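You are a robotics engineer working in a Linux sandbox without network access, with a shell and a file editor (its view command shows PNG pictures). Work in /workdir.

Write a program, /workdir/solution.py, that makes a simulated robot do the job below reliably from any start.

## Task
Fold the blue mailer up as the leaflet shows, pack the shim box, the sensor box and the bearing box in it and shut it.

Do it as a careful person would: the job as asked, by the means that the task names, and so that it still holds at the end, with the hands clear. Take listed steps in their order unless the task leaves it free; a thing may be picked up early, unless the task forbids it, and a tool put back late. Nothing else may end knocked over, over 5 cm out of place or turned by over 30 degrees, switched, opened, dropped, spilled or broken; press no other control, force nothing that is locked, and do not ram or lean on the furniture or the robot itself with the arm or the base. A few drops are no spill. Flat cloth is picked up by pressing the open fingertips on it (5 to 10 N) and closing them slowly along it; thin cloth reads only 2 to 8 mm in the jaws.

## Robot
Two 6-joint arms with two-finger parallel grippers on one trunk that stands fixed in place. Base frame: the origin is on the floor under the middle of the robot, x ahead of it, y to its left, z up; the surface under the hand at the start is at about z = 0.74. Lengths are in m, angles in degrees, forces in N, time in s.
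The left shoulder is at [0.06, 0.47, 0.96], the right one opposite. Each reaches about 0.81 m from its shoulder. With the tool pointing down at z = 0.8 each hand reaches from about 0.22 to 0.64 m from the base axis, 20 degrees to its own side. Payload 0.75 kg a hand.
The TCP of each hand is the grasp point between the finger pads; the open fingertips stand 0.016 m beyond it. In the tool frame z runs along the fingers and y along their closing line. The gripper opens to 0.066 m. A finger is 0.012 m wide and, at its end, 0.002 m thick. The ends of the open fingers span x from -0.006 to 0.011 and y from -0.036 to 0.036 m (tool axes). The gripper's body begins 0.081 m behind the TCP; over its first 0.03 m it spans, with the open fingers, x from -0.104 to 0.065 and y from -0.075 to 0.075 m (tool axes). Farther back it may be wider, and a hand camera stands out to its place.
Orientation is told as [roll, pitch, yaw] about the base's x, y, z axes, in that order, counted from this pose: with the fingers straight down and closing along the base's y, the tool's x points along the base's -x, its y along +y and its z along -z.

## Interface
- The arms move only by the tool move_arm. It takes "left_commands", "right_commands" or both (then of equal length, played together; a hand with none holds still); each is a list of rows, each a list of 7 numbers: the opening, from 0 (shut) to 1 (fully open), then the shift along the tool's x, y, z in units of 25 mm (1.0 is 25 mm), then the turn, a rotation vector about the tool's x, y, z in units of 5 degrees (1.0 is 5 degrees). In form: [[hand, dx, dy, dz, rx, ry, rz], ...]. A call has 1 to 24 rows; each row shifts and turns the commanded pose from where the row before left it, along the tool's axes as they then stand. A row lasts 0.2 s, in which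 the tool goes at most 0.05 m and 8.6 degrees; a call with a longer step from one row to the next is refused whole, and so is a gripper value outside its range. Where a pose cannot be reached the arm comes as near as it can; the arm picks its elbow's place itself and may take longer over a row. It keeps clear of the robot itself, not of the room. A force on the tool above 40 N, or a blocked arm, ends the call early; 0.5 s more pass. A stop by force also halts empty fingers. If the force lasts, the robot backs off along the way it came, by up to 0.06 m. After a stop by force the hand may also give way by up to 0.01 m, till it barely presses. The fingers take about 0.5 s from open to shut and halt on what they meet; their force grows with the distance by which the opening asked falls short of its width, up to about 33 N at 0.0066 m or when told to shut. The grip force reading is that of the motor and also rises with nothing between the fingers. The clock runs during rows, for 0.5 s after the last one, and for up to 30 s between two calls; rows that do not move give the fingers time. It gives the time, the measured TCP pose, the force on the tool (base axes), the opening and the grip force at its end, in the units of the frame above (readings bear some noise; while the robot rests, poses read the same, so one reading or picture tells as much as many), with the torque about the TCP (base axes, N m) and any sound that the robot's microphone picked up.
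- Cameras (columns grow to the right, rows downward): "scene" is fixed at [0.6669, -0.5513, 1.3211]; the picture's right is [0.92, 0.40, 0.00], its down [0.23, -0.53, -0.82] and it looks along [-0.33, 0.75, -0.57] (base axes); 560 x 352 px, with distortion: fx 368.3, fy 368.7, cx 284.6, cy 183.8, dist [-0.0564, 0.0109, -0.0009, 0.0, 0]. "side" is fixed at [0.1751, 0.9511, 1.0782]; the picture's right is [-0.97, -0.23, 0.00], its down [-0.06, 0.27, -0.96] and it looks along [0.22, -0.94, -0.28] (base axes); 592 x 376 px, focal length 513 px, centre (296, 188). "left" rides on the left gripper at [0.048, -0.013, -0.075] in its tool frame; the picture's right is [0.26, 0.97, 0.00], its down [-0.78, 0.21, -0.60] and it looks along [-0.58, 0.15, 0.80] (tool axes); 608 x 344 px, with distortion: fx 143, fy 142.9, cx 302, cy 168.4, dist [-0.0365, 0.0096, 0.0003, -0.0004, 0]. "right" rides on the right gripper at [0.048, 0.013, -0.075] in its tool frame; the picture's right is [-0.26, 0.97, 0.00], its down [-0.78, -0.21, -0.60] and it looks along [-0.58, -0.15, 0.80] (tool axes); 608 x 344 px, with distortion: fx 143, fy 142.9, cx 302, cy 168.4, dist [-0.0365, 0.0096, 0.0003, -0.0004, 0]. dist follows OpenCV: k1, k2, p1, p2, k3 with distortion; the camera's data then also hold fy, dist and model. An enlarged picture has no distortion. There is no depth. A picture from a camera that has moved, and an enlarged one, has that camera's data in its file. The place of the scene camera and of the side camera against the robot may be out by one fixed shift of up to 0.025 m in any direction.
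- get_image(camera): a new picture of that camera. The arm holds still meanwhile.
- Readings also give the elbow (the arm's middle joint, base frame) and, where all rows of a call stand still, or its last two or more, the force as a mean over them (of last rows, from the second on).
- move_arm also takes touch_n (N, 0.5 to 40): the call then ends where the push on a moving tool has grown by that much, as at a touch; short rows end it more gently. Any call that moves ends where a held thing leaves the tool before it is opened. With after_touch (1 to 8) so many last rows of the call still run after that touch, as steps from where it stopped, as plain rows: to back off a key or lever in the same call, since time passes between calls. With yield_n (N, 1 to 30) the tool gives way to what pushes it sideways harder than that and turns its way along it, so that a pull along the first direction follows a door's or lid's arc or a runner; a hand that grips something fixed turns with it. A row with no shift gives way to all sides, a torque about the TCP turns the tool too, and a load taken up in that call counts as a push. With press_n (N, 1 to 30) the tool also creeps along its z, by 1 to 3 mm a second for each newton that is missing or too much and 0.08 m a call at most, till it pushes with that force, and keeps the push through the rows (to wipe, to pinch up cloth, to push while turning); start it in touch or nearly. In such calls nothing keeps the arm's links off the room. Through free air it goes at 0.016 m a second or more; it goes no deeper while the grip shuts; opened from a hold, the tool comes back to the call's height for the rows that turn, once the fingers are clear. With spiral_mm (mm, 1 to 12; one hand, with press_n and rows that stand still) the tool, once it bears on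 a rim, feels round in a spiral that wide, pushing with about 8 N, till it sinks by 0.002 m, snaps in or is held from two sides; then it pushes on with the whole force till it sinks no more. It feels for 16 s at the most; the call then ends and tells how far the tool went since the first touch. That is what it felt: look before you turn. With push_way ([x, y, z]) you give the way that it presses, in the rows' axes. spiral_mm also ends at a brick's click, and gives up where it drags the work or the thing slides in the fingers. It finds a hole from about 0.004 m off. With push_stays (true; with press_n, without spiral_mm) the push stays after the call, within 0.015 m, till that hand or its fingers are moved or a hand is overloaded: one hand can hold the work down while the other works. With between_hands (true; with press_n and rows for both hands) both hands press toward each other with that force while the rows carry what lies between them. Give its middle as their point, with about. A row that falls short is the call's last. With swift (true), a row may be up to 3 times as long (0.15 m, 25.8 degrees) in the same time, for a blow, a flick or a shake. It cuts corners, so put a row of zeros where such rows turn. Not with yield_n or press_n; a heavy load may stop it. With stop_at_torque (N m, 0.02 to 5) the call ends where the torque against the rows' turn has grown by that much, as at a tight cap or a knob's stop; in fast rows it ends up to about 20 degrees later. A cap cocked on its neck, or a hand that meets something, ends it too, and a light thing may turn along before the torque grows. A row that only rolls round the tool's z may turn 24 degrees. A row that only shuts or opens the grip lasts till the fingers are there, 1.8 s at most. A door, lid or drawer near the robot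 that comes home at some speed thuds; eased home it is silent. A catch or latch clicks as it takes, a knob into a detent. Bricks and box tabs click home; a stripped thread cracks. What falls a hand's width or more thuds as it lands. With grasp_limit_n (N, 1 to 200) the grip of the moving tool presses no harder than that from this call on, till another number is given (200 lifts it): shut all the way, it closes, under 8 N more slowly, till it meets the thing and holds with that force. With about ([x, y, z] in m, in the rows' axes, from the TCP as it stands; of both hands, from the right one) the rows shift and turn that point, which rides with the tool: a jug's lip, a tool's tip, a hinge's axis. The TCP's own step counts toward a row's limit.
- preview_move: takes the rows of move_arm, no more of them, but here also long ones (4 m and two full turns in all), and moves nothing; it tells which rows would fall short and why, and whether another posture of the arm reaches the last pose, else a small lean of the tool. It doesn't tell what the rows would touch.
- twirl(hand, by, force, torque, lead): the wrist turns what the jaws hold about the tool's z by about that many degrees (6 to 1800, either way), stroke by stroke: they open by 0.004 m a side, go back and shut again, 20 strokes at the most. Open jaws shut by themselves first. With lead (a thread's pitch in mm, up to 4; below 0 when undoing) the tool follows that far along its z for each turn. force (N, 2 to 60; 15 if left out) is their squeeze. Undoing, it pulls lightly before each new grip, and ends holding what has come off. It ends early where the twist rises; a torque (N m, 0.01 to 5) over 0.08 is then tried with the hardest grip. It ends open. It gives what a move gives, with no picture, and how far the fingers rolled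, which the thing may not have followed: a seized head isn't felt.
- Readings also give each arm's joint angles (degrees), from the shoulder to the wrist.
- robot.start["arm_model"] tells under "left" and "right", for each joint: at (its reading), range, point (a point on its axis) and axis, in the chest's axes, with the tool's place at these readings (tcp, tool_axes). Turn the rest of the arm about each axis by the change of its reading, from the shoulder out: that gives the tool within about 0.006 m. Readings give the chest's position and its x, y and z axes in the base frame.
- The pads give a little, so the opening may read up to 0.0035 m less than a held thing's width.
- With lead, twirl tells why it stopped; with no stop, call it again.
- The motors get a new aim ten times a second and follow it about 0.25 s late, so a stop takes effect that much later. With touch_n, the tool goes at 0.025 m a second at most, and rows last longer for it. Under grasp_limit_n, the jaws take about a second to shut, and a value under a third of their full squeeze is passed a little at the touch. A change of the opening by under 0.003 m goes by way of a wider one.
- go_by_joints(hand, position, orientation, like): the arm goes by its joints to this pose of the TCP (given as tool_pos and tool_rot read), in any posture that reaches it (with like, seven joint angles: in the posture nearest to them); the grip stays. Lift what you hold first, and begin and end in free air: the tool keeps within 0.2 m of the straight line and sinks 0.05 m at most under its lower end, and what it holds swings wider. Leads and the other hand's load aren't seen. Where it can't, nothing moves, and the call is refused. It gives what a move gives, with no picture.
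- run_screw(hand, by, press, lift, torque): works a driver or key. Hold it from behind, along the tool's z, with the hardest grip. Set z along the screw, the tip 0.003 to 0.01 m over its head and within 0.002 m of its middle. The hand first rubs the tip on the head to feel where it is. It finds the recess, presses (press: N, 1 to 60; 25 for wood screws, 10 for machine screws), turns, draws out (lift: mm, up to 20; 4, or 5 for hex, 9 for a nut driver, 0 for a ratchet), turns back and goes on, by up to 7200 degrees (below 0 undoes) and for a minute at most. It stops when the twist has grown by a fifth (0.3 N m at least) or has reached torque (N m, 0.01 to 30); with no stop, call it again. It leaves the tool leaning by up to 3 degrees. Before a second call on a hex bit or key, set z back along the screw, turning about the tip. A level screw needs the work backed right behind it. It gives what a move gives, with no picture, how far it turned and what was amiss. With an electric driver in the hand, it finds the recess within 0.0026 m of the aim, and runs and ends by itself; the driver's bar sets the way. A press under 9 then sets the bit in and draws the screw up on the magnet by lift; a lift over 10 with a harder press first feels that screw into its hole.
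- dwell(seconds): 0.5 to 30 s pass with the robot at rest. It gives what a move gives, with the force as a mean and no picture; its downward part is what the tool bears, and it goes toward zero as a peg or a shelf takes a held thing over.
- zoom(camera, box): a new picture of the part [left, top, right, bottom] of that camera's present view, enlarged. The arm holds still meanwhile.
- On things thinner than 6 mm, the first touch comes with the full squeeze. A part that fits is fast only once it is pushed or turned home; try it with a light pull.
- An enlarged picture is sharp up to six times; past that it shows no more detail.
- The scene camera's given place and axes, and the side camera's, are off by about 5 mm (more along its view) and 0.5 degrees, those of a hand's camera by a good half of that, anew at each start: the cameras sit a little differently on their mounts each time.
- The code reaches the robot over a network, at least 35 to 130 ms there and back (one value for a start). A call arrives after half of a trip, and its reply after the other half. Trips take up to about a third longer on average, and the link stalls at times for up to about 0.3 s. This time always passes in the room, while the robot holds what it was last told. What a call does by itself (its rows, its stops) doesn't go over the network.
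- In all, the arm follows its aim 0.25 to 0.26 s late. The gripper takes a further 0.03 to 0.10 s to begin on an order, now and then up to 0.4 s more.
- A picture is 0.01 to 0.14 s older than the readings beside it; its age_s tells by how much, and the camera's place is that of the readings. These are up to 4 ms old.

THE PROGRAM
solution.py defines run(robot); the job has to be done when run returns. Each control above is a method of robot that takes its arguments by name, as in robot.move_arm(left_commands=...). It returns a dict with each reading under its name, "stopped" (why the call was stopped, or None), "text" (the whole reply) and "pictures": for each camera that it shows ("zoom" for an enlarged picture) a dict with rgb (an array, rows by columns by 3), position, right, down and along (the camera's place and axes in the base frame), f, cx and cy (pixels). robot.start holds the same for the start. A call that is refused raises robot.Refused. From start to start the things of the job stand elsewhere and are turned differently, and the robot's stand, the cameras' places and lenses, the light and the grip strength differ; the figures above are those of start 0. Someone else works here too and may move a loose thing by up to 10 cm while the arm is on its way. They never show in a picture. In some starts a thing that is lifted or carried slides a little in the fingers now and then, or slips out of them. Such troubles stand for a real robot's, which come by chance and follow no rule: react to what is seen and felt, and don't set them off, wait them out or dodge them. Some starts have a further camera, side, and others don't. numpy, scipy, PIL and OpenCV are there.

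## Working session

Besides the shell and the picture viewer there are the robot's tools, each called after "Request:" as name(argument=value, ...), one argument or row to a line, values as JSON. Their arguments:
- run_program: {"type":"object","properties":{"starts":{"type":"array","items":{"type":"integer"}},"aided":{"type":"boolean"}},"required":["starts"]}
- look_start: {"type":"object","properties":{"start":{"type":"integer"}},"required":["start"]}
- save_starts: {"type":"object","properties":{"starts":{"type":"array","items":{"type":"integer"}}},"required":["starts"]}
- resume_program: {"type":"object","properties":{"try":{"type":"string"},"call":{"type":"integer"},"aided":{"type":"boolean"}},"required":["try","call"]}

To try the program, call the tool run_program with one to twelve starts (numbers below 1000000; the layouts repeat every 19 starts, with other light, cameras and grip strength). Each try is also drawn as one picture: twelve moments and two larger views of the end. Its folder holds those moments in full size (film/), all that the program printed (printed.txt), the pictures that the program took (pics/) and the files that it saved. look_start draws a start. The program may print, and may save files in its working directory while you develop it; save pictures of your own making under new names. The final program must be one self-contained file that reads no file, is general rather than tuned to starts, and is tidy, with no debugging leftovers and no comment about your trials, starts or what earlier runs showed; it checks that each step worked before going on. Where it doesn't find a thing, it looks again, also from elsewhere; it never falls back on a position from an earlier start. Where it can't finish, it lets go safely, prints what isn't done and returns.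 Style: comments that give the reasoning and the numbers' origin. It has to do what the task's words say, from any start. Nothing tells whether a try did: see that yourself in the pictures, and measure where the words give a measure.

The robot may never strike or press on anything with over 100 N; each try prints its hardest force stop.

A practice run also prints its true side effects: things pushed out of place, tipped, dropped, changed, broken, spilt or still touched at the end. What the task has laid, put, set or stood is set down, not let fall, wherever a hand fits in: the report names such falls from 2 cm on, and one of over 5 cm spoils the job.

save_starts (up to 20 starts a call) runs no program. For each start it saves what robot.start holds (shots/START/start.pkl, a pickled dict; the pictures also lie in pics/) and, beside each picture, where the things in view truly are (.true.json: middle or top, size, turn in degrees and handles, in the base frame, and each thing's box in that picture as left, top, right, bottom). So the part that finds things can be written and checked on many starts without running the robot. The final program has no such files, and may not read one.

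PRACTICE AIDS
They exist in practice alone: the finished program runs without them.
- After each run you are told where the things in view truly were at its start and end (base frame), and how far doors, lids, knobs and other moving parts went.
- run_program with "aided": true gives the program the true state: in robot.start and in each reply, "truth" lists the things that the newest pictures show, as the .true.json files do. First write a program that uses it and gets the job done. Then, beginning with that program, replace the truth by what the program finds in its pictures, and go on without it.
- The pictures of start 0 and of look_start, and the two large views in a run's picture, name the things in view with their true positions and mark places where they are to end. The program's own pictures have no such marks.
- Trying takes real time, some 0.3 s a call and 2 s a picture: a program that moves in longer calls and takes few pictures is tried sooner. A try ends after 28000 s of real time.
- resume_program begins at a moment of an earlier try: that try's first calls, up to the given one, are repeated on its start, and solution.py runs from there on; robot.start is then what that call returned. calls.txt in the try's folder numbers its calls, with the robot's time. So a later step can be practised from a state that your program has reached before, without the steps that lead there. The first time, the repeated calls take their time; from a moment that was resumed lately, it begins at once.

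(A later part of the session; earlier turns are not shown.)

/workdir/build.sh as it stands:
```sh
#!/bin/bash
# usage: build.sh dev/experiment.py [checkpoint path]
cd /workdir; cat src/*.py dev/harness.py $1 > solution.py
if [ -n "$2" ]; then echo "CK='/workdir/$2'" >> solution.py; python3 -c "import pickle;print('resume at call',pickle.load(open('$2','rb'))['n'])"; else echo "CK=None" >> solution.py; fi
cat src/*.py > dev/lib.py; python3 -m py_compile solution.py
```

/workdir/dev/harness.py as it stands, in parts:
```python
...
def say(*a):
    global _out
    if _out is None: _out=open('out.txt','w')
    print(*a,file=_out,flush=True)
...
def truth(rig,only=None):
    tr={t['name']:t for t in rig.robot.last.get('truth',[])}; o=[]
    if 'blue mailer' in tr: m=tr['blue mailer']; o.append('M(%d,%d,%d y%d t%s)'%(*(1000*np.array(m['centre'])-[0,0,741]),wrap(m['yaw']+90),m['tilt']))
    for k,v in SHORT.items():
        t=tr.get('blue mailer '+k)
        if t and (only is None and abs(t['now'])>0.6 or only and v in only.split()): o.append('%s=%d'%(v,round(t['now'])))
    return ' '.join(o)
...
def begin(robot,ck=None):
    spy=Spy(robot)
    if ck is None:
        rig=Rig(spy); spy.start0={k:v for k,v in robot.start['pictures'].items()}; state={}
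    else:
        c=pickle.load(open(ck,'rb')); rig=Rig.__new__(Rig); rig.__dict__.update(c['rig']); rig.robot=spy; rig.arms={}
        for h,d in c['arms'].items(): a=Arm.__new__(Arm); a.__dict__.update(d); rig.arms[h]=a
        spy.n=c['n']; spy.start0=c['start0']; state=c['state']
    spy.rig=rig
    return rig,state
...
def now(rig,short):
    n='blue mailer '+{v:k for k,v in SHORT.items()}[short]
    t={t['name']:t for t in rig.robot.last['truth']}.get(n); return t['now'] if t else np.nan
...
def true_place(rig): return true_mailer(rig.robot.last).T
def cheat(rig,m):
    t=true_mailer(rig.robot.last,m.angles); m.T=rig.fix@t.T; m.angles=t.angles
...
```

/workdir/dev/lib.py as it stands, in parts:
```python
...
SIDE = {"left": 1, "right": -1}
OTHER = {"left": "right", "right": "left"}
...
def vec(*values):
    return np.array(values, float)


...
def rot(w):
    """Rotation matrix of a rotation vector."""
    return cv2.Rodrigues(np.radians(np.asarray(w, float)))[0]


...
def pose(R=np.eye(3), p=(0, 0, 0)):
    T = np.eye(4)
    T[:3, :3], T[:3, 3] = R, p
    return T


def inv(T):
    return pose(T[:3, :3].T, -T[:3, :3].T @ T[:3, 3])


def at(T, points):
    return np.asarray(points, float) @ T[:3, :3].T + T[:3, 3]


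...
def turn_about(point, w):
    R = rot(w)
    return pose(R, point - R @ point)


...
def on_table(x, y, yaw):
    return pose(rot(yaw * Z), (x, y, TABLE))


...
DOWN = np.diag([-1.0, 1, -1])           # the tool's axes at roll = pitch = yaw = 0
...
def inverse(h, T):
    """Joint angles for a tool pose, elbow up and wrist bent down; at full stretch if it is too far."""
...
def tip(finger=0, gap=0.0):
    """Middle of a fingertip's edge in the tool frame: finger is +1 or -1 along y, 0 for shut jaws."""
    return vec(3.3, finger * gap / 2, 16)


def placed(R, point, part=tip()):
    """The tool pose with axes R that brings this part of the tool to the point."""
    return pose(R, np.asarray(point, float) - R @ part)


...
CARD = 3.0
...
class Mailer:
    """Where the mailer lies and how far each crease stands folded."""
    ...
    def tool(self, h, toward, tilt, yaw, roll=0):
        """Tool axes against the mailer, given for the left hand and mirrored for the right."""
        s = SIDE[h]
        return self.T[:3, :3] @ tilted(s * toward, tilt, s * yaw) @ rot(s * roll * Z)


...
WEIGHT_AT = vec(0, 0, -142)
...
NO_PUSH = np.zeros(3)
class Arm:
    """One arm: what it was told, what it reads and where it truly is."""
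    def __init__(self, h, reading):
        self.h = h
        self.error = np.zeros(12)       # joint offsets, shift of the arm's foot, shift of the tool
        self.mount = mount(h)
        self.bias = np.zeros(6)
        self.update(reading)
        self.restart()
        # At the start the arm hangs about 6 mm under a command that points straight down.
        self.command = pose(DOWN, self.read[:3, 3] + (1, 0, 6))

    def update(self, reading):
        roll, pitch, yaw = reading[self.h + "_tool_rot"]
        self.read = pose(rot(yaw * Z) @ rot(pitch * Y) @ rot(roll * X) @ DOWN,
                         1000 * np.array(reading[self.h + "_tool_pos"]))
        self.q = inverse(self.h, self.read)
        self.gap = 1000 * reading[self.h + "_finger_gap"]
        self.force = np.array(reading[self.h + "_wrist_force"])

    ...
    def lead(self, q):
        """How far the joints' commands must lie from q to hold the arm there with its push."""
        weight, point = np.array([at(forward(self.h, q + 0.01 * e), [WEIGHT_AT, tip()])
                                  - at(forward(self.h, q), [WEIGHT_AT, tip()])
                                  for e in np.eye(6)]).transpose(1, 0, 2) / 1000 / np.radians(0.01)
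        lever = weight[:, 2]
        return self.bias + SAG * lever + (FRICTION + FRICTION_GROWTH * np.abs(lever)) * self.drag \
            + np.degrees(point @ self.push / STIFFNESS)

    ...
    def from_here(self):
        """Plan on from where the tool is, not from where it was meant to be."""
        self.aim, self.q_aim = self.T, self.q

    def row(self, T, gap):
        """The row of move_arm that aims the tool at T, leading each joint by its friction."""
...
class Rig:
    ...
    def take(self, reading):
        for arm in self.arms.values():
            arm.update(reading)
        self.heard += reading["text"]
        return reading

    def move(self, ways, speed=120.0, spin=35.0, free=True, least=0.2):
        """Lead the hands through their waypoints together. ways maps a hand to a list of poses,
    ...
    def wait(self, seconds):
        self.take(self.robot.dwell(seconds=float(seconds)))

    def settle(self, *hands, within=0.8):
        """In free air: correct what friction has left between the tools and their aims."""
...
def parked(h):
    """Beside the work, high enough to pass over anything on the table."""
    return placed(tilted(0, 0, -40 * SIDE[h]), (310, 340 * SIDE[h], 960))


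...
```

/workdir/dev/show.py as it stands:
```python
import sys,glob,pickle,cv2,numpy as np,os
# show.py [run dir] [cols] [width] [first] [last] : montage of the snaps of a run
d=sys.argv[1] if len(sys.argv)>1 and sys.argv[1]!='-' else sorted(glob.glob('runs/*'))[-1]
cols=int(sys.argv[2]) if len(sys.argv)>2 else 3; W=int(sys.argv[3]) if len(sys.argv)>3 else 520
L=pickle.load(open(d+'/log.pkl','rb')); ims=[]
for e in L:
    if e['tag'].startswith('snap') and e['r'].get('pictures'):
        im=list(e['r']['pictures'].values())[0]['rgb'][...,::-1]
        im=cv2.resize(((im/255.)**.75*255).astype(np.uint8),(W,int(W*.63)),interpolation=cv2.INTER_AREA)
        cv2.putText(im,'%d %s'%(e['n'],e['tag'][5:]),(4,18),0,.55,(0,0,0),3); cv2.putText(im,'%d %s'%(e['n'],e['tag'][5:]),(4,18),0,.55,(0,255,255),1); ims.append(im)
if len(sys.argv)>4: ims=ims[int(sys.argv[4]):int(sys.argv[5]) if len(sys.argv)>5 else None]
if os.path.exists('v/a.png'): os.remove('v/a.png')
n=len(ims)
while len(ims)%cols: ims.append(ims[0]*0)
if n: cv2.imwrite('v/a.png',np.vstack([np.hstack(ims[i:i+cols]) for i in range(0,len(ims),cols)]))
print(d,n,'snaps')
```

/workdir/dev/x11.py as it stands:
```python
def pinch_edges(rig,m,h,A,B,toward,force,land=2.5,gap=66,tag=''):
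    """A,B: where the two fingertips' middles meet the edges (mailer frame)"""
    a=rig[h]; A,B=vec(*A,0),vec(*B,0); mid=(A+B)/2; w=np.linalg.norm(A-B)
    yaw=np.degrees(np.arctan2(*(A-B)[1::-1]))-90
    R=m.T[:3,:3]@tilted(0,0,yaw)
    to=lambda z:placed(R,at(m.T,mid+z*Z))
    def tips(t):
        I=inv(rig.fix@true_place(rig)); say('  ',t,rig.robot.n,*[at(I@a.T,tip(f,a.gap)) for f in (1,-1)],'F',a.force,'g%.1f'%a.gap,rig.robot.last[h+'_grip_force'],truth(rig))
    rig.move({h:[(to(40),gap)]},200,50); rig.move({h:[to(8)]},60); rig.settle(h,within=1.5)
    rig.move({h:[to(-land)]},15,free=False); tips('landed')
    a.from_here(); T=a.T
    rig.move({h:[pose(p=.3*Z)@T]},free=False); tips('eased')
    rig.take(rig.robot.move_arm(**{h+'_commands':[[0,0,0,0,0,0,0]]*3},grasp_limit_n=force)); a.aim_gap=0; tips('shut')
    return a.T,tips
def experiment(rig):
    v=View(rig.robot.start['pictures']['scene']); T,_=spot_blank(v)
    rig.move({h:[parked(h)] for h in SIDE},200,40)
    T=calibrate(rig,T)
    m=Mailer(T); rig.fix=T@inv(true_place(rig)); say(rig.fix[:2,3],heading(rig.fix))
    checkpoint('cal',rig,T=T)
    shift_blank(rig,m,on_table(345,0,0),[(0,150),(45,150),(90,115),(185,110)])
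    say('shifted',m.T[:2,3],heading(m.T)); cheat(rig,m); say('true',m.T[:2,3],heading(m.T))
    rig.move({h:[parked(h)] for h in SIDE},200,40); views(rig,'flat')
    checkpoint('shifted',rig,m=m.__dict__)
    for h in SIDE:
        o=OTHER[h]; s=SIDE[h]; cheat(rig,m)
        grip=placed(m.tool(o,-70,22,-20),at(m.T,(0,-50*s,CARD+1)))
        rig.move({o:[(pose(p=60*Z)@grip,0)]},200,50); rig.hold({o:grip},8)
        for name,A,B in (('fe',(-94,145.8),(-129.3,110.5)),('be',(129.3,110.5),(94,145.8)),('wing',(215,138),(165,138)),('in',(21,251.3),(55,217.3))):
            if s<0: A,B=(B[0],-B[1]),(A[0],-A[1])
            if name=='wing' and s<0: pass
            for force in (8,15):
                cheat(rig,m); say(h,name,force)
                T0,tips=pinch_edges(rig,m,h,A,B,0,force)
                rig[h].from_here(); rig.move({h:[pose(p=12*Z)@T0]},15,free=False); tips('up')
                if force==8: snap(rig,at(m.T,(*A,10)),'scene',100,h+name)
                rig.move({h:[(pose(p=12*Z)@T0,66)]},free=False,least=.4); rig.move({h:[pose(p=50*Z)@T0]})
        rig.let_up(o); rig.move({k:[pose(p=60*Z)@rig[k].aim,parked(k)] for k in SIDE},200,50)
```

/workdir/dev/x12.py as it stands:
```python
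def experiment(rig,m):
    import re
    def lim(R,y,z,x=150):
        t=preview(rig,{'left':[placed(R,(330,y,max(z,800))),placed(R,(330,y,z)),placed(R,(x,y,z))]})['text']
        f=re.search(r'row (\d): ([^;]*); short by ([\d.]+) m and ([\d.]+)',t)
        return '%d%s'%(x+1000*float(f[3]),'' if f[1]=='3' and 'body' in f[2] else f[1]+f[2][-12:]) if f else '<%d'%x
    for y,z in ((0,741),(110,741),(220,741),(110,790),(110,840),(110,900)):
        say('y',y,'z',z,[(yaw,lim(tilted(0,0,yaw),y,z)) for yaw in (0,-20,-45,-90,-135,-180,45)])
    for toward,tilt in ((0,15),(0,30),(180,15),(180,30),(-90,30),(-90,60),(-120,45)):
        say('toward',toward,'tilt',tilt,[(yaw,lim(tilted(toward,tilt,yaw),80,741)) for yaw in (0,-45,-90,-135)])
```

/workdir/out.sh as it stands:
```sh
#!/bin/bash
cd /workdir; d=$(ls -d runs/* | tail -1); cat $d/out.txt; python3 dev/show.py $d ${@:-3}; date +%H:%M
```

```bash
cd /workdir && python3 - <<'E'
s=open('dev/x11.py').read()
a=s.index('def experiment'); b=s.index('    for h in SIDE:\n        o=OTHER')
s=s[:a]+'''def experiment(rig,m):
    d=m; m=Mailer(np.eye(4)); m.__dict__.update(d)
'''+s[b:]
s=s.replace("('fe',(-94,145.8),(-129.3,110.5)),","").replace("tips('eased')","").replace("rig.move({h:[pose(p=.3*Z)@T]},free=False); ","rig.move({h:[pose(p=.3*Z)@T]},free=False)")
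s=s.replace("for force in (8,15):","for force in (8,15)[:1+(s>0)]:")
open('dev/x11.py','w').write(s)
E
./build.sh dev/x11.py runs/022_start1/ck_shifted.pkl
```

```text
resume at call 37
```

Request:
resume_program(
  try="022_start1",
  call=37,
  aided=true,
)

```text
start 1: the program ran to its end; ended at 98 s after 36 calls; force stops 0; side effects: spares box is still touched; picture: runs/025_start1/film.png
truly, at the start (base frame, m): blue mailer middle [0.298, -0.024, 0.741], turned -61.0 degrees; shim box middle [0.337, 0.45, 0.748], turned 135.0 degrees; blue mailer inside top [0.301, -0.022, 0.743], turned -61.0 degrees; sensor box middle [0.496, 0.313, 0.748], turned 99.0 degrees; bearing box middle [0.226, -0.379, 0.748], turned 143.0 degrees; blue mailer left lid wing middle [0.407, 0.16, 0.741], turned to 0.0 degrees (shut 90.0, open 0.0); blue mailer left back ear middle [0.323, 0.121, 0.741], turned to 0.0 degrees (shut 90.0, open 0.0); blue mailer right outer wall middle [0.36, -0.138, 0.741], turned to -0.0 degrees (shut 90.0, open 0.0); blue mailer right wall top middle [0.379, -0.173, 0.741], turned to 0.0 degrees (shut 90.0, open 0.0); blue mailer right front ear middle [0.272, -0.169, 0.741], turned to -0.0 degrees (shut 90.0, open 0.0); blue mailer right back ear middle [0.433, -0.081, 0.741], turned to 0.0 degrees (shut 90.0, open 0.0); blue mailer left inner wall middle [0.198, 0.16, 0.741], turned to 0.0 degrees (shut 90.0, open 0.0); blue mailer right inner wall middle [0.398, -0.207, 0.741], turned to 0.0 degrees (shut 90.0, open 0.0); blue mailer front wall middle [0.216, -0.068, 0.741], turned to -0.0 degrees (shut 90.0, open 0.0); blue mailer left wall top middle [0.216, 0.125, 0.741], turned to 0.0 degrees (shut 90.0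, open 0.0); blue mailer back wall middle [0.379, 0.021, 0.741], turned to -0.0 degrees (shut 90.0, open 0.0)
truly, at the end (base frame, m): blue mailer middle [0.34, -0.006, 0.741], turned -89.0 degrees; shim box middle [0.337, 0.45, 0.748], turned 135.0 degrees; blue mailer inside top [0.344, -0.006, 0.743], turned -89.0 degrees; sensor box middle [0.496, 0.313, 0.748], turned 99.0 degrees; bearing box middle [0.226, -0.379, 0.748], turned 143.0 degrees; blue mailer left lid wing middle [0.522, 0.107, 0.742], turned to 0.9 degrees (shut 90.0, open 0.0); blue mailer right outer wall middle [0.343, -0.136, 0.742], turned to 0.1 degrees (shut 90.0, open 0.0); blue mailer left back ear middle [0.429, 0.111, 0.742], turned to 1.3 degrees (shut 90.0, open 0.0); blue mailer back wall middle [0.433, -0.004, 0.741], turned to 0.0 degrees (shut 90.0, open 0.0); blue mailer front wall middle [0.247, -0.008, 0.742], turned to 0.2 degrees (shut 90.0, open 0.0); blue mailer right back ear middle [0.434, -0.119, 0.742], turned to 0.1 degrees (shut 90.0, open 0.0); blue mailer right front ear middle [0.251, -0.123, 0.742], turned to 0.0 degrees (shut 90.0, open 0.0); blue mailer right wall top middle [0.344, -0.176, 0.742], turned to 0.3 degrees (shut 90.0, open 0.0); blue mailer lid middle [0.525, -0.002, 0.742], turned to 0.0 degrees (shut 90.0, open 0.0); blue mailer right inner wall middle [0.345, -0.215, 0.742], turned to -0.0 degrees (shut 90.0, open 0.0); blue mailer tuck flap middle [0.612, 0.0, 0.742], turned to -0.0 degrees (shut 90.0, open 0.0)
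truly, parts that move: blue mailer left lid wing turns from 90 (shut) to 0 (open) degrees: 0 at the start, -0.1 to 0.9 on the way, 0.9 at the end; blue mailer left back ear turns from 90 (shut) to 0 (open) degrees: 0 at the start, 0 to 1.4 on the way, 1.3 at the end; blue mailer right outer wall turns from 90 (shut) to 0 (open) degrees: -0 at the start, -0 to 0.1 on the way, 0.1 at the end; blue mailer right wall top turns from 90 (shut) to 0 (open) degrees: 0 at the start, 0 to 0.3 on the way, 0.3 at the end; blue mailer right front ear turns from 90 (shut) to 0 (open) degrees: -0 at the start, -0 to -0 on the way, 0 at the end; blue mailer right back ear turns from 90 (shut) to 0 (open) degrees: 0 at the start, 0 to 0.1 on the way, 0.1 at the end; blue mailer left inner wall turns from 90 (shut) to 0 (open) degrees: 0 at the start, 0 to 0 on the way, -0 at the end; blue mailer right inner wall turns from 90 (shut) to 0 (open) degrees: 0 at the start, 0 to 0 on the way, -0 at the end
```

```bash
cd /workdir && ./out.sh
```

```text
left be 8
   landed 47 [135.7 103.7   3.4] [ 89.4 149.4   2.8] F [-9.2  8.4 13.5] g65.1 0.1 M(336,-3,0 y5 t0)
   shut 49 [107.2 129.2   4.9] [107.2 129.2   4.9] F [-7.4  6.4  1.4] g0.0 8.9 M(339,-4,0 y3 t0)
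   up 50 [107.1 128.1  16. ] [107.1 128.1  16. ] F [ 0.8 -0.2 -5.7] g0.0 8.5 M(339,-4,0 y3 t0)
left be 15
   landed 59 [135.9 104.2   3.3] [ 89.8 150.2   3. ] F [-5.1  5.5 13.8] g65.1 0.1 M(339,-4,0 y3 t0)
   shut 61 [115.8 145.5   1.3] [115.8 145.5   1.3] F [0.1 5.2 2.7] g0.0 9.1 M(340,-6,0 y1 t0)
   up 62 [115.5 145.6  12.2] [115.5 145.6  12.2] F [ 6.5 -6.  -7.3] g0.0 8.7 M(340,-6,0 y1 t0) Lbe=1
left wing 8
   landed 70 [223.6 137.6   0.8] [157.6 137.9   0.7] F [-1.8  1.3  9.1] g66.0 0.0 M(340,-6,0 y1 t0) Lbe=1
   shut 72 [214.4 138.3   0.5] [163.9 138.6   0.6] F [ 7.7 -4.7  5.8] g50.5 7.2 M(340,-6,0 y1 t0) Lbe=1
   [73] TEXT stopped in row 4 (left hand): the held thing left the tool; the commanded pose is now the measured one
Traceback (most recent call last):
  File "solution.py", line 734, in run
    try: experiment(rig,**state)
         ~~~~~~~~~~^^^^^^^^^^^^^
  File "solution.py", line 801, in experiment
    rig[h].from_here(); rig.move({h:[pose(p=12*Z)@T0]},15,free=False); tips('up')
                        ~~~~~~~~^^^^^^^^^^^^^^^^^^^^^^^^^^^^^^^^^^^^^
  File "solution.py", line 530, in move
    raise GiveUp("a move was stopped: %s" % reading["stopped"])
<run_path>.GiveUp: a move was stopped: stopped in row 4 (left hand): the held thing left the tool; the commanded pose is now the measured one

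runs/025_start1 1 snaps
07:10
```

```bash
cd /workdir && cat > dev/x11.py <<'E'
def trial(rig,m,h,mid,yaw,force,only,press=0,tilt=0,toward=0):
    a=rig[h]; s=SIDE[h]; mid=vec(mid[0],s*mid[1],0)
    R=m.tool(h,toward,tilt,yaw)
    to=lambda z:placed(R,at(m.T,mid+z*Z))
    def tips(t):
        I=inv(rig.fix@true_place(rig)); say('  ',t,*[at(I@a.T,tip(f,a.gap)) for f in (1,-1)],'Fz%.0f'%a.force[2],'g%.1f'%a.gap,rig.robot.last[h+'_grip_force'],truth(rig,only))
    rig.move({h:[(to(30),66)]},200,50); rig.move({h:[to(8)]},60); rig.settle(h,within=1.5)
    rig.move({h:[to(-2.5)]},15,free=False); tips('landed')
    a.from_here(); T=a.T
    if not press: rig.move({h:[pose(p=.3*Z)@T]},free=False)
    rig.take(rig.robot.move_arm(**{h+'_commands':[[0,0,0,0,0,0,0]]*3},grasp_limit_n=force)); a.aim_gap=0; tips('shut')
    a.from_here(); T=a.T
    try:
        for z in (3,8,16):
            if a.gap>5: rig.move({h:[pose(p=z*Z)@T]},10,free=False); tips('up%d'%z)
    except GiveUp: tips('lost')
    rig.move({h:[(a.aim,66)]},free=False,least=.4); rig.move({h:[pose(p=50*Z)@T]})
def experiment(rig,m):
    d=m; m=Mailer(np.eye(4)); m.__dict__.update(d); h='left'; o='right'
    def hold():
        grip=placed(m.tool(o,-70,22,-20),at(m.T,(0,-50,CARD+1)))
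        rig.move({o:[(pose(p=60*Z)@grip,0)]},200,50); rig.hold({o:grip},8)
    for name,mid,yaw,force,press,only in (('wing',(192,139),-105,8,0,'Lwing lid B'),('wing',(192,139),-105,20,0,'Lwing lid B'),('wing',(192,139),-105,33,1,'Lwing lid B'),
        ('in',(43,237),45,8,0,'Lin Ltop Lout'),('in',(43,237),45,20,0,'Lin Ltop Lout'),('be',(111,134),-135,8,0,'Lbe B')):
        if rig[o].push[2]==0: hold()
        cheat(rig,m); say(name,force,press,rig.robot.n)
        trial(rig,m,h,mid,yaw,force,only,press)
E
./build.sh dev/x11.py runs/022_start1/ck_shifted.pkl
```

```text
resume at call 37
```

Request:
resume_program(
  try="022_start1",
  call=37,
  aided=true,
)

```text
start 1: the program ran to its end; ended at 145 s after 70 calls; force stops 1, the hardest at 40 N; side effects: spares box is still touched; picture: runs/026_start1/film.png
truly, at the start (base frame, m): blue mailer middle [0.298, -0.024, 0.741], turned -61.0 degrees; shim box middle [0.337, 0.45, 0.748], turned 135.0 degrees; blue mailer inside top [0.301, -0.022, 0.743], turned -61.0 degrees; sensor box middle [0.496, 0.313, 0.748], turned 99.0 degrees; bearing box middle [0.226, -0.379, 0.748], turned 143.0 degrees; blue mailer left lid wing middle [0.407, 0.16, 0.741], turned to 0.0 degrees (shut 90.0, open 0.0); blue mailer left back ear middle [0.323, 0.121, 0.741], turned to 0.0 degrees (shut 90.0, open 0.0); blue mailer right outer wall middle [0.36, -0.138, 0.741], turned to -0.0 degrees (shut 90.0, open 0.0); blue mailer right wall top middle [0.379, -0.173, 0.741], turned to 0.0 degrees (shut 90.0, open 0.0); blue mailer right front ear middle [0.272, -0.169, 0.741], turned to -0.0 degrees (shut 90.0, open 0.0); blue mailer right back ear middle [0.433, -0.081, 0.741], turned to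 0.0 degrees (shut 90.0, open 0.0); blue mailer left inner wall middle [0.198, 0.16, 0.741], turned to 0.0 degrees (shut 90.0, open 0.0); blue mailer right inner wall middle [0.398, -0.207, 0.741], turned to 0.0 degrees (shut 90.0, open 0.0); blue mailer front wall middle [0.216, -0.068, 0.741], turned to -0.0 degrees (shut 90.0, open 0.0); blue mailer left wall top middle [0.216, 0.125, 0.741], turned to 0.0 degrees (shut 90.0, open 0.0); blue mailer back wall middle [0.379, 0.021, 0.741], turned to -0.0 degrees (shut 90.0, open 0.0)
truly, at the end (base frame, m): blue mailer middle [0.312, -0.043, 0.741], turned -82.0 degrees; shim box middle [0.337, 0.45, 0.748], turned 135.0 degrees; blue mailer inside top [0.316, -0.042, 0.743], turned -82.0 degrees; sensor box middle [0.496, 0.313, 0.748], turned 99.0 degrees; bearing box middle [0.226, -0.379, 0.748], turned 143.0 degrees; blue mailer left back ear middle [0.388, 0.083, 0.742], turned to 0.0 degrees (shut 90.0, open 0.0); blue mailer back wall middle [0.404, -0.031, 0.742], turned to 0.0 degrees (shut 90.0, open 0.0); blue mailer left lid wing middle [0.48, 0.089, 0.742], turned to 0.0 degrees (shut 90.0, open 0.0); blue mailer left wall top middle [0.29, 0.126, 0.742], turned to -0.0 degrees (shut 90.0, open 0.0); blue mailer left outer wall middle [0.295, 0.086, 0.742], turned to 0.0 degrees (shut 90.0, open 0.0); blue mailer right outer wall middle [0.329, -0.172, 0.742], turned to 0.0 degrees (shut 90.0, open 0.0); blue mailer right back ear middle [0.418, -0.145, 0.742], turned to 0.1 degrees (shut 90.0, open 0.0); blue mailer front wall middle [0.22, -0.055, 0.742], turned to 0.1 degrees (shut 90.0, open 0.0); blue mailer left inner wall middle [0.285, 0.164, 0.742], turned to -0.0 degrees (shut 90.0, open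 0.0); blue mailer right front ear middle [0.236, -0.169, 0.742], turned to 0.1 degrees (shut 90.0, open 0.0); blue mailer right wall top middle [0.334, -0.211, 0.742], turned to 0.1 degrees (shut 90.0, open 0.0)
truly, parts that move: blue mailer left lid wing turns from 90 (shut) to 0 (open) degrees: 0 at the start, 0 to 3 on the way, 0 at the end; blue mailer left back ear turns from 90 (shut) to 0 (open) degrees: 0 at the start, 0 to 0.2 on the way, 0 at the end; blue mailer right outer wall turns from 90 (shut) to 0 (open) degrees: -0 at the start, -0 to 0.3 on the way, 0 at the end; blue mailer right wall top turns from 90 (shut) to 0 (open) degrees: 0 at the start, 0 to 0.3 on the way, 0.1 at the end; blue mailer right front ear turns from 90 (shut) to 0 (open) degrees: -0 at the start, -0 to 0.1 on the way, 0.1 at the end; blue mailer right back ear turns from 90 (shut) to 0 (open) degrees: 0 at the start, 0 to 0.1 on the way, 0.1 at the end; blue mailer left inner wall turns from 90 (shut) to 0 (open) degrees: 0 at the start, 0 to 0 on the way, -0 at the end; blue mailer right inner wall turns from 90 (shut) to 0 (open) degrees: 0 at the start, -0.1 to 0 on the way, -0.1 at the end
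```

```bash
cd /workdir && ./out.sh
```

```text
wing 8 0 41
   landed [224.4 130.2   0.6] [160.6 147.2   0.4] Fz10 g66.0 0.0 M(335,-4,0 y5 t0) B=0 lid=0 Lwing=0
   shut [218.4 131.9   0.7] [172.7 144.4   0.7] Fz5 g47.4 5.6 M(334,-4,0 y6 t0) B=0 lid=0 Lwing=0
   up3 [217.2 135.5   0.9] [175.5 146.7   1.1] Fz-6 g43.1 5.0 M(334,-4,0 y6 t0) B=0 lid=0 Lwing=0
   up8 [215.  141.    4.7] [179.6 150.3   5. ] Fz-5 g36.6 4.4 M(334,-4,0 y6 t0) B=0 lid=0 Lwing=3
   [50] TEXT stopped in row 3 (left hand): the held thing left the tool; the commanded pose is now the measured one
   lost [209.5 142.8   8.1] [187.  148.6   8.3] Fz2 g23.2 0.1 M(334,-4,0 y6 t0) B=0 lid=0 Lwing=1
wing 20 0 56
   landed [224.3 130.    0.8] [160.5 147.    0.5] Fz9 g66.0 0.1 M(334,-4,0 y6 t0) B=0 lid=0 Lwing=1
   [64] TEXT stopped in row 1 (left hand): the held thing left the tool; the commanded pose is now the measured one
   shut [211.9 149.5   1.3] [205.  151.3   1.2] Fz1 g7.1 0.1 M(330,-7,0 y6 t0) B=0 lid=0 Lwing=0
   up3 [216.9 157.    7.9] [216.9 157.    7.9] Fz-6 g0.0 0.1 M(329,-8,0 y6 t0) B=0 lid=0 Lwing=0
wing 33 1 67
   landed [227.8 132.    1. ] [164.  148.7   0.7] Fz7 g66.0 0.1 M(329,-8,0 y6 t0) B=0 lid=0 Lwing=0
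   shut [212.3 151.6   0.3] [212.3 151.6   0.3] Fz6 g0.0 25.7 M(316,-20,1 y7 t0) B=0 lid=0 Lwing=0
in 8 0 76
   landed [ 21.1 261.    0.8] [ 68.2 214.8   1.6] Fz15 g66.0 0.8 M(316,-20,0 y7 t0) Lout=0 Ltop=0 Lin=0
   shut [ 24.1 258.1   0.7] [ 57.2 225.9   0.9] Fz9 g46.2 4.3 M(316,-20,0 y7 t0) Lout=0 Ltop=0 Lin=0
   up3 [ 34.8 250.4   4. ] [ 48.8 237.3   4.3] Fz-6 g19.2 0.1 M(316,-20,0 y6 t0) Lout=0 Ltop=0 Lin=0
   up8 [ 42.3 244.3   9.2] [ 42.3 244.3   9.2] Fz-7 g0.0 26.1 M(316,-20,0 y6 t0) Lout=0 Ltop=0 Lin=0
in 20 0 88
   landed [ 20.2 261.2   0.7] [ 67.3 214.9   0.9] Fz16 g66.0 0.2 M(316,-20,0 y6 t0) Lout=0 Ltop=0 Lin=0
   shut [ 53.5 248.6   0.8] [ 53.5 248.6   0.8] Fz9 g0.0 25.1 M(315,-30,1 y8 t0) Lout=0 Ltop=0 Lin=0
be 8 0 98
   landed [133.7 111.1   0.7] [ 88.  157.4   0.9] Fz13 g65.1 0.1 M(315,-30,0 y8 t0) B=0 Lbe=0
   shut [115.9 146.6   1.1] [115.9 146.6   1.1] Fz5 g0.0 18.2 M(312,-43,1 y8 t0) B=0 Lbe=0
   [107] TEXT stops so far: 1, the hardest at 40 N
   [107] TEXT stopped in row 2 (left hand): the force on the tool passed its limit at 40 N (the readings are from after the stop); the commanded pose is now the measured one
Traceback (most recent call last):
  File "solution.py", line 734, in run
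    try: experiment(rig,**state)
         ~~~~~~~~~~^^^^^^^^^^^^^
  File "solution.py", line 801, in experiment
    trial(rig,m,h,mid,yaw,force,only,press)
    ~~~~~^^^^^^^^^^^^^^^^^^^^^^^^^^^^^^^^^^
  File "solution.py", line 791, in trial
    rig.move({h:[(a.aim,66)]},free=False,least=.4); rig.move({h:[pose(p=50*Z)@T]})
    ~~~~~~~~^^^^^^^^^^^^^^^^^^^^^^^^^^^^^^^^^^^^^^
  File "solution.py", line 530, in move
    raise GiveUp("a move was stopped: %s" % reading["stopped"])
<run_path>.GiveUp: a move was stopped: stopped in row 2 (left hand): the force on the tool passed its limit at 40 N (the readings are from after the stop); the commanded pose is now the measured one

runs/026_start1 0 snaps
07:14
```

```bash
cd /workdir && python3 - <<'E'
p='src/d_rig.py'; s=open(p).read()
s=s.replace("[WEIGHT_AT, tip()]","[WEIGHT_AT, self.part]")
s=s.replace("        self.bias = np.zeros(6)\n","        self.bias = np.zeros(6)\n        self.part = tip()               # the point of the tool that pushes\n")
open(p,'w').write(s)
p='dev/harness.py'; s=open(p).read()
s=s.replace("a=Arm.__new__(Arm); a.__dict__.update(d); rig.arms[h]=a","a=Arm.__new__(Arm); a.part=tip(); a.__dict__.update(d); rig.arms[h]=a")
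open(p,'w').write(s)
E
cat > dev/x13.py <<'E'
def lever(rig,m,h,E,L,angles,H,N,only,gap=66,c=3,flip=1,secs=0):
    """E: frame at the foot of the edge, x outward"""
    a=rig[h]
    R=E[:3,:3]@rot(np.degrees(2.8/gap)*Y)@rot(-90*flip*Z)@DOWN
    fb=int(np.sign(R[:,1]@E[:3,0]))
    to=lambda z:placed(R,at(E,(c,0,z)),tip(fb,gap))
    M0=rig.fix@true_place(rig)
    def tips(t):
        I=inv(E)@M0@inv(rig.fix@true_place(rig)); say('  ',t,*[at(I@a.T,tip(f,a.gap)) for f in (fb,-fb)],'F',np.round(a.force@E[:3,:3]),'g%.1f'%a.gap,rig.robot.last[h+'_grip_force'],truth(rig,only))
    rig.move({h:[(to(30),gap)]},200,50); rig.move({h:[to(8)]},60); rig.settle(h,within=1.5)
    rig.move({h:[to(-2)]},15,free=False); tips('landed')
    a.from_here(); T=a.T; a.part=tip(-fb,gap); a.drag=np.zeros(6); A=at(T,a.part); a.push=-N*Z
    T=turn_about(A,-0.6*E[:3,1])@T
    rig.move({h:[T,T]},free=False)
    T=pose(p=-c/2*E[:3,0])@T
    rig.take(rig.robot.move_arm(**{h+'_commands':[a.row(T,0) for _ in range(4)]},grasp_limit_n=H)); tips('shut')
    hinge=at(E,(-L,0,1.5)); t0=0
    try:
        for t in angles:
            rig.move({h:[turn_about(hinge,-u*E[:3,1])@T for u in np.linspace(t0,t,4)[1:]]},20,12,free=False); t0=t; tips('%d'%t)
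        if secs: rig.wait(secs); tips('held')
    except GiveUp: tips('lost')
    a.from_here(); a.push=NO_PUSH; a.part=tip()
    rig.move({h:[(a.aim,66),pose(p=40*Z)@a.aim]},free=False,least=.4); tips('off')
def experiment(rig,m):
    d=m; m=Mailer(np.eye(4)); m.__dict__.update(d)
    for h,p,out,L,H,N,only,flip in (('left',(88,142.5),90,52.5,8,14,'Lbe B',1),('right',(88,-142.5),-90,52.5,8,14,'Rbe B',-1),('left',(0,245),90,72,8,14,'Lin Ltop Lout',1),('right',(0,-245),-90,72,8,14,'Rin Rtop Rout',-1),
            ('left',(-129.5,45),180,73,8,14,'F',-1)):
        cheat(rig,m); say(h,only,H,N,rig.robot.n)
        lever(rig,m,h,m.T@pose(rot(out*Z),(*p,0)),L,(5,15,30),H,N,only,flip=flip,secs=4)
        rig.move({h:[parked(h)]},200,50)
E
./build.sh dev/x13.py runs/022_start1/ck_shifted.pkl; cd dev; python3 - <<'E'
from lib import *
for h,p,out,L,flip in (('left',(88,142.5),90,52.5,1),('right',(88,-142.5),-90,52.5,-1),('left',(0,245),90,72,1),('right',(0,-245),-90,72,-1),('left',(-129.5,45),180,73,-1)):
    E=on_table(335,0,5)@pose(rot(out*Z),(*p,0)); R=E[:3,:3]@rot(2.4*Y)@rot(-90*flip*Z)@DOWN; fb=int(np.sign(R[:,1]@E[:3,0])); T=placed(R,at(E,(3,0,0)),tip(fb,66))
    print(h,fb,[at(inv(E)@T,tip(f,66)).round(1) for f in (1,-1)],[inverse(h,turn_about(at(E,(-L,0,0)),-u*E[:3,1])@T).round() for u in (0,30,45)])
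E
```

```text
resume at call 37
left 1 [array([ 3., -0., -0.]), array([-62.9,  -0. ,   2.8])] [array([44., 44., 82.,  2., 52., 48.]), array([ 51.,  65.,  43., -15.,  95.,  58.]), array([ 54.,  83.,  11., -24., 122.,  52.])]
right -1 [array([-62.9,  -0. ,   2.8]), array([ 3., -0., -0.])] [array([43., 48., 73.,  2., 57., 37.]), array([ 52.,  70.,  32., -19.,  98.,  48.]), array([ 55.,  83.,  11., -29., 118.,  44.])]
left 1 [array([ 3., -0., -0.]), array([-62.9,  -0. ,   2.8])] [array([ 44.,  26., 119.,   3.,  33.,  46.]), array([ 53.,  38.,  95., -15.,  71.,  66.]), array([ 57.,  48.,  81., -19.,  90.,  68.])]
right -1 [array([-62.9,   0. ,   2.8]), array([ 3.,  0., -0.])] [array([ 40.,  30., 112.,   3.,  37.,  32.]), array([ 52.,  40.,  92., -20.,  70.,  57.]), array([ 56.,  49.,  79., -25.,  88.,  60.])]
left -1 [array([-62.9,   0. ,   2.8]), array([ 3., -0., -0.])] [array([ 70.,  40.,  90.,  -3.,  49., -13.]), array([ 57.,  47.,  76.,  25.,  72., -39.]), array([ 52.,  55.,  66.,  35.,  87., -44.])]
```

```bash
cd /workdir && sed -i 's/(5,15,30),H/(5,15,25),H/' dev/x13.py && ./build.sh dev/x13.py runs/022_start1/ck_shifted.pkl
```

```text
resume at call 37
```

Request:
resume_program(
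  try="022_start1",
  call=37,
  aided=true,
)

```text
start 1: the program ran to its end; ended at 135 s after 50 calls; force stops 0; side effects: none; picture: runs/027_start1/film.png
truly, at the start (base frame, m): blue mailer middle [0.298, -0.024, 0.741], turned -61.0 degrees; shim box middle [0.337, 0.45, 0.748], turned 135.0 degrees; blue mailer inside top [0.301, -0.022, 0.743], turned -61.0 degrees; sensor box middle [0.496, 0.313, 0.748], turned 99.0 degrees; bearing box middle [0.226, -0.379, 0.748], turned 143.0 degrees; blue mailer left lid wing middle [0.407, 0.16, 0.741], turned to 0.0 degrees (shut 90.0, open 0.0); blue mailer left back ear middle [0.323, 0.121, 0.741], turned to 0.0 degrees (shut 90.0, open 0.0); blue mailer right outer wall middle [0.36, -0.138, 0.741], turned to -0.0 degrees (shut 90.0, open 0.0); blue mailer right wall top middle [0.379, -0.173, 0.741], turned to 0.0 degrees (shut 90.0, open 0.0); blue mailer right front ear middle [0.272, -0.169, 0.741], turned to -0.0 degrees (shut 90.0, open 0.0); blue mailer right back ear middle [0.433, -0.081, 0.741], turned to 0.0 degrees (shut 90.0, open 0.0); blue mailer left inner wall middle [0.198, 0.16, 0.741], turned to 0.0 degrees (shut 90.0, open 0.0); blue mailer right inner wall middle [0.398, -0.207, 0.741], turned to 0.0 degrees (shut 90.0, open 0.0); blue mailer front wall middle [0.216, -0.068, 0.741], turned to -0.0 degrees (shut 90.0, open 0.0); blue mailer left wall top middle [0.216, 0.125, 0.741], turned to 0.0 degrees (shut 90.0, open 0.0); blue mailer back wall middle [0.379, 0.021, 0.741], turned to -0.0 degrees (shut 90.0, open 0.0)
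truly, at the end (base frame, m): blue mailer middle [0.341, -0.001, 0.742], turned -86.0 degrees; shim box middle [0.337, 0.45, 0.748], turned 135.0 degrees; blue mailer inside top [0.345, -0.001, 0.743], turned -86.0 degrees; sensor box middle [0.496, 0.313, 0.748], turned 99.0 degrees; bearing box middle [0.226, -0.379, 0.748], turned 143.0 degrees; blue mailer front wall middle [0.248, -0.007, 0.742], turned to 0.0 degrees (shut 90.0, open 0.0); blue mailer left front ear middle [0.241, 0.108, 0.742], turned to 0.1 degrees (shut 90.0, open 0.0); blue mailer left outer wall middle [0.332, 0.129, 0.742], turned to 0.0 degrees (shut 90.0, open 0.0); blue mailer right front ear middle [0.257, -0.122, 0.742], turned to 0.0 degrees (shut 90.0, open 0.0); blue mailer left wall top middle [0.329, 0.169, 0.742], turned to -0.2 degrees (shut 90.0, open 0.0); blue mailer left inner wall middle [0.326, 0.208, 0.742], turned to 0.3 degrees (shut 90.0, open 0.0); blue mailer back wall middle [0.434, 0.006, 0.742], turned to -0.0 degrees (shut 90.0, open 0.0); blue mailer right outer wall middle [0.35, -0.131, 0.742], turned to 0.0 degrees (shut 90.0, open 0.0); blue mailer left back ear middle [0.424, 0.12, 0.742], turned to 0.6 degrees (shut 90.0, open 0.0); blue mailer right wall top middle [0.353, -0.17, 0.742], turned to -0.3 degrees (shut 90.0, open 0.0); blue mailer right back ear middle [0.44, -0.109, 0.743], turned to 2.7 degrees (shut 90.0, open 0.0)
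truly, parts that move: blue mailer left lid wing turns from 90 (shut) to 0 (open) degrees: 0 at the start, 0 to 0.4 on the way, 0.4 at the end; blue mailer left back ear turns from 90 (shut) to 0 (open) degrees: 0 at the start, 0 to 6 on the way, 0.6 at the end; blue mailer right outer wall turns from 90 (shut) to 0 (open) degrees: -0 at the start, -0 to 0.1 on the way, 0 at the end; blue mailer right wall top turns from 90 (shut) to 0 (open) degrees: 0 at the start, -0.4 to 0.3 on the way, -0.3 at the end; blue mailer right front ear turns from 90 (shut) to 0 (open) degrees: -0 at the start, -0 to -0 on the way, 0 at the end; blue mailer right back ear turns from 90 (shut) to 0 (open) degrees: 0 at the start, 0 to 17.6 on the way, 2.7 at the end; blue mailer left inner wall turns from 90 (shut) to 0 (open) degrees: 0 at the start, 0 to 0.6 on the way, 0.3 at the end; blue mailer right inner wall turns from 90 (shut) to 0 (open) degrees: 0 at the start, -0.1 to 0.6 on the way, 0.6 at the end
```

```bash
cd /workdir && ./out.sh
```

```text
left Lbe B 8 14 37
   landed [ 1.6 -1.8  1.2] [-64.4  -1.9   4.1] F [2. 0. 2.] g66.0 0.0 M(335,-5,0 y5 t0) B=0 Lbe=0
   shut [-0.9 -2.7  2.1] [-64.1  -2.7   3.6] F [ 1.  1. 14.] g63.2 8.8 M(334,-4,1 y5 t0) B=0 Lbe=0
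   5 [-1.3 -2.7  7.5] [-64.4  -2.7   3.7] F [ 7.  5. 17.] g63.2 8.2 M(334,-4,1 y5 t0) B=0 Lbe=6
   15 [-19.3  -2.7  14.3] [-64.4  -2.9   4.2] F [ 2.  2. 13.] g46.2 0.1 M(334,-2,1 y6 t0) B=0 Lbe=0
   25 [-44.8  -2.9  12.7] [-64.3  -2.8   4.6] F [ 4.  5. 16.] g21.1 0.1 M(330,8,0 y6 t0) B=0 Lbe=0
   held [-60.5  -2.5   4.3] [-60.5  -2.5   4.3] F [4. 4. 9.] g0.0 9.6 M(328,15,1 y6 t0) B=0 Lbe=0
   off [-7.6  7.6 61.2] [-68.1   7.3  34.7] F [-1.  1. -5.] g66.0 0.0 M(337,-5,0 y5 t0) B=0 Lbe=1
right Rbe B 8 14 48
   landed [2.4 2.8 0.6] [-62.9   2.9   3.4] F [ 3. -4.  4.] g65.4 0.1 M(337,-5,0 y5 t0) B=0 Rbe=0
   shut [-0.1  3.1  1.1] [-62.9   3.    2.8] F [ 4. -5. 18.] g62.9 8.9 M(337,-6,1 y5 t0) B=0 Rbe=0
   5 [-0.2  3.2  6.6] [-63.    3.2   2.9] F [  8. -10.  19.] g62.9 8.6 M(337,-6,1 y5 t0) B=0 Rbe=6
   15 [-2.2  3.2 16.5] [-62.7   3.    2.9] F [ 11. -12.  23.] g62.0 6.2 M(337,-5,1 y5 t0) B=0 Rbe=18
   25 [-24.8   2.3  18.2] [-62.9   2.5   3.2] F [ 1. -1. 15.] g40.9 0.0 M(337,-7,1 y5 t0) B=0 Rbe=2
   held [-61.1   2.3   2.9] [-61.1   2.3   2.9] F [-10.   7.   9.] g0.0 26.4 M(332,-23,1 y4 t0) B=0 Rbe=2
   off [-13.3  -7.   55.7] [-74.2  -8.2  30.5] F [-0.  0. -6.] g66.0 0.1 M(340,-3,1 y4 t0) B=0 Rbe=3
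left Lin Ltop Lout 8 14 62
   landed [ 2.9 -0.3  0.7] [-63.   -0.3   3.6] F [ 1.  1. 13.] g66.0 0.0 M(340,-4,1 y4 t0) Lout=0 Ltop=0 Lin=0
   shut [-1.6 -1.   2.2] [-63.   -0.4   3.5] F [ 4.  5. 19.] g61.4 9.2 M(340,-3,1 y4 t0) Lout=0 Ltop=0 Lin=1
   5 [-17.1  -0.4   6.5] [-62.9  -0.    3.9] F [ 0.  3. 12.] g45.9 1.6 M(340,0,1 y4 t0) Lout=0 Ltop=0 Lin=0
   15 [-40.4  -0.1   9.6] [-61.8  -0.1   4.4] F [4. 3. 6.] g22.0 0.3 M(336,16,0 y4 t0) Lout=0 Ltop=0 Lin=0
   25 [-55.9   1.3  10.3] [-55.9   1.3  10.3] F [8. 5. 2.] g0.0 19.3 M(335,20,1 y4 t0) Lout=0 Ltop=0 Lin=0
   held [-56.5   0.7  10.5] [-56.5   0.7  10.5] F [5. 3. 3.] g0.0 18.7 M(335,20,1 y4 t0) Lout=0 Ltop=0 Lin=0
   off [-15.5   1.5  63.8] [-75.8   1.4  37.6] F [ 0. -1. -5.] g65.7 0.2 M(340,9,1 y4 t0) Lout=0 Ltop=0 Lin=0
right Rin Rtop Rout 8 14 73
   landed [ 3.  -0.6  0.4] [-62.7  -0.9   3.1] F [ 1. -1. 10.] g65.7 0.0 M(340,9,1 y4 t0) Rout=0 Rtop=0 Rin=0
   shut [-0.6 -0.8  1.6] [-62.3  -1.3   2.9] F [ 3. -5. 14.] g61.7 9.5 M(340,8,1 y4 t0) Rout=0 Rtop=0 Rin=0
   5 [-16.5  -1.4   5.9] [-62.6  -1.7   3.1] F [-0. -1. 10.] g46.2 1.3 M(339,3,1 y5 t0) Rout=0 Rtop=0 Rin=0
   15 [-40.3  -1.5   8.7] [-61.4  -1.7   3.5] F [ 4. -5.  4.] g21.7 0.1 M(337,-9,1 y4 t0) Rout=0 Rtop=0 Rin=0
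   25 [-55.3  -3.2   9.2] [-55.3  -3.2   9.2] F [ 7. -6.  2.] g0.0 18.4 M(337,-13,1 y5 t0) Rout=0 Rtop=0 Rin=0
   held [-55.9  -2.7   9.5] [-55.9  -2.7   9.5] F [ 5. -4.  2.] g0.0 18.9 M(337,-13,1 y5 t0) Rout=0 Rtop=0 Rin=0
   off [-14.9  -5.5  63.6] [-75.4  -6.4  37.2] F [-0. -0. -6.] g66.0 0.1 M(341,-1,1 y4 t0) Rout=0 Rtop=0 Rin=1
left F 8 14 85
   [87] TEXT left hand out of reach, approached as far as the arm can: row 1 (row 1: the arm would meet the robot's body; short by 0.013 m and 1.0 degrees)
Traceback (most recent call last):
  File "solution.py", line 735, in run
    try: experiment(rig,**state)
         ~~~~~~~~~~^^^^^^^^^^^^^
  File "solution.py", line 805, in experiment
    lever(rig,m,h,m.T@pose(rot(out*Z),(*p,0)),L,(5,15,25),H,N,only,flip=flip,secs=4)
    ~~~~~^^^^^^^^^^^^^^^^^^^^^^^^^^^^^^^^^^^^^^^^^^^^^^^^^^^^^^^^^^^^^^^^^^^^^^^^^^^
  File "solution.py", line 785, in lever
    rig.move({h:[(to(30),gap)]},200,50); rig.move({h:[to(8)]},60); rig.settle(h,within=1.5)
                                         ~~~~~~~~^^^^^^^^^^^^^^^^
  File "solution.py", line 533, in move
    raise GiveUp("a move fell short")
<run_path>.GiveUp: a move fell short

runs/027_start1 0 snaps
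07:18
```

```bash
cd /workdir && cat > dev/x13.py <<'E'
def lever(rig,m,h,E,L,angles,H,N,only,gap=66,c=3,flip=1,secs=0,dip=.5,lean=0):
    """E: frame at the foot of the edge, x outward"""
    a=rig[h]
    R=E[:3,:3]@rot(np.degrees(2.8/gap)*Y)@rot(lean*X)@rot(-90*flip*Z)@DOWN
    fb=int(np.sign(R[:,1]@E[:3,0]))
    to=lambda z:placed(R,at(E,(c,0,z)),tip(fb,gap))
    M0=rig.fix@true_place(rig); out=[]
    def tips(t):
        I=inv(E)@M0@inv(rig.fix@true_place(rig)); b=at(I@a.T,tip(fb,a.gap)); an=[now(rig,k) for k in only.split()]
        out.append('%s:B(%.1f,%.1f) F%.0f g%.1f/%.0f %s'%(t,b[0],b[2],a.force[2],a.gap,rig.robot.last[h+'_grip_force'],'/'.join('%.1f'%v for v in an)))
    rig.move({h:[(to(30),gap)]},200,50); rig.move({h:[to(8)]},60); rig.settle(h,within=1.5)
    rig.move({h:[to(-2)]},15,free=False); tips('land')
    a.from_here(); T=a.T; a.part=tip(-fb,gap); a.drag=np.zeros(6); A=at(T,a.part); a.push=-N*Z
    T=pose(p=-c/2*E[:3,0])@T
    rig.take(rig.robot.move_arm(**{h+'_commands':[a.row(turn_about(A,dip*E[:3,1])@T,gap-c-6) for _ in range(5)]},grasp_limit_n=H)); tips('shut')
    pivot=at(E,(max(-L,c-gap),0,1.5)); t0=0; w=at(inv(E),A)[0]
    def turn(u):
        if -L<w: return turn_about(at(E,(-L,0,1.5)),-u*E[:3,1])@T
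        B=at(T,tip(fb,gap-c)); B2=at(turn_about(at(E,(-L,0,1.5)),-u*E[:3,1]),B); d=at(inv(E),B2)-at(inv(E),A); d0=at(inv(E),B)-at(inv(E),A)
        return turn_about(A,-np.degrees(np.arctan2(d[2],d[0])-np.arctan2(d0[2],d0[0]))*E[:3,1])@T
    try:
        for t in angles:
            rig.move({h:[turn(u) for u in np.linspace(t0,t,3)[1:]]},20,10,free=False); t0=t; tips('%d'%t)
            if a.gap<gap-c-5: break
        else:
            if secs: rig.wait(secs); tips('held')
    except GiveUp: tips('lost')
    a.from_here(); a.push=NO_PUSH; a.part=tip()
    rig.move({h:[(a.aim,66),pose(p=40*Z)@a.aim]},free=False,least=.4); tips('off'); say('   ',' | '.join(out))
def experiment(rig,m):
    d=m; m=Mailer(np.eye(4)); m.__dict__.update(d)
    for h,p,out,L,only,flip,sets in (('left',(0,245),90,72,'Lin Ltop',1,((3,6),(5,8),(4,4))),('left',(88,142.5),90,52.5,'Lbe',1,((3,8),)),('right',(88,-142.5),-90,52.5,'Rbe',-1,((5,10),)),('right',(0,-245),-90,72,'Rin Rtop',-1,((7,10),(5,8)))):
        for H,N in sets:
            cheat(rig,m); say(h,only,H,N,rig.robot.n)
            lever(rig,m,h,m.T@pose(rot(out*Z),(*p,0)),L,(2,5,9,14,19,24),H,N,only,flip=flip,secs=2*(L<60))
        rig.move({h:[parked(h)]},200,50)
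E
./build.sh dev/x13.py runs/022_start1/ck_shifted.pkl
```

```text
resume at call 37
```

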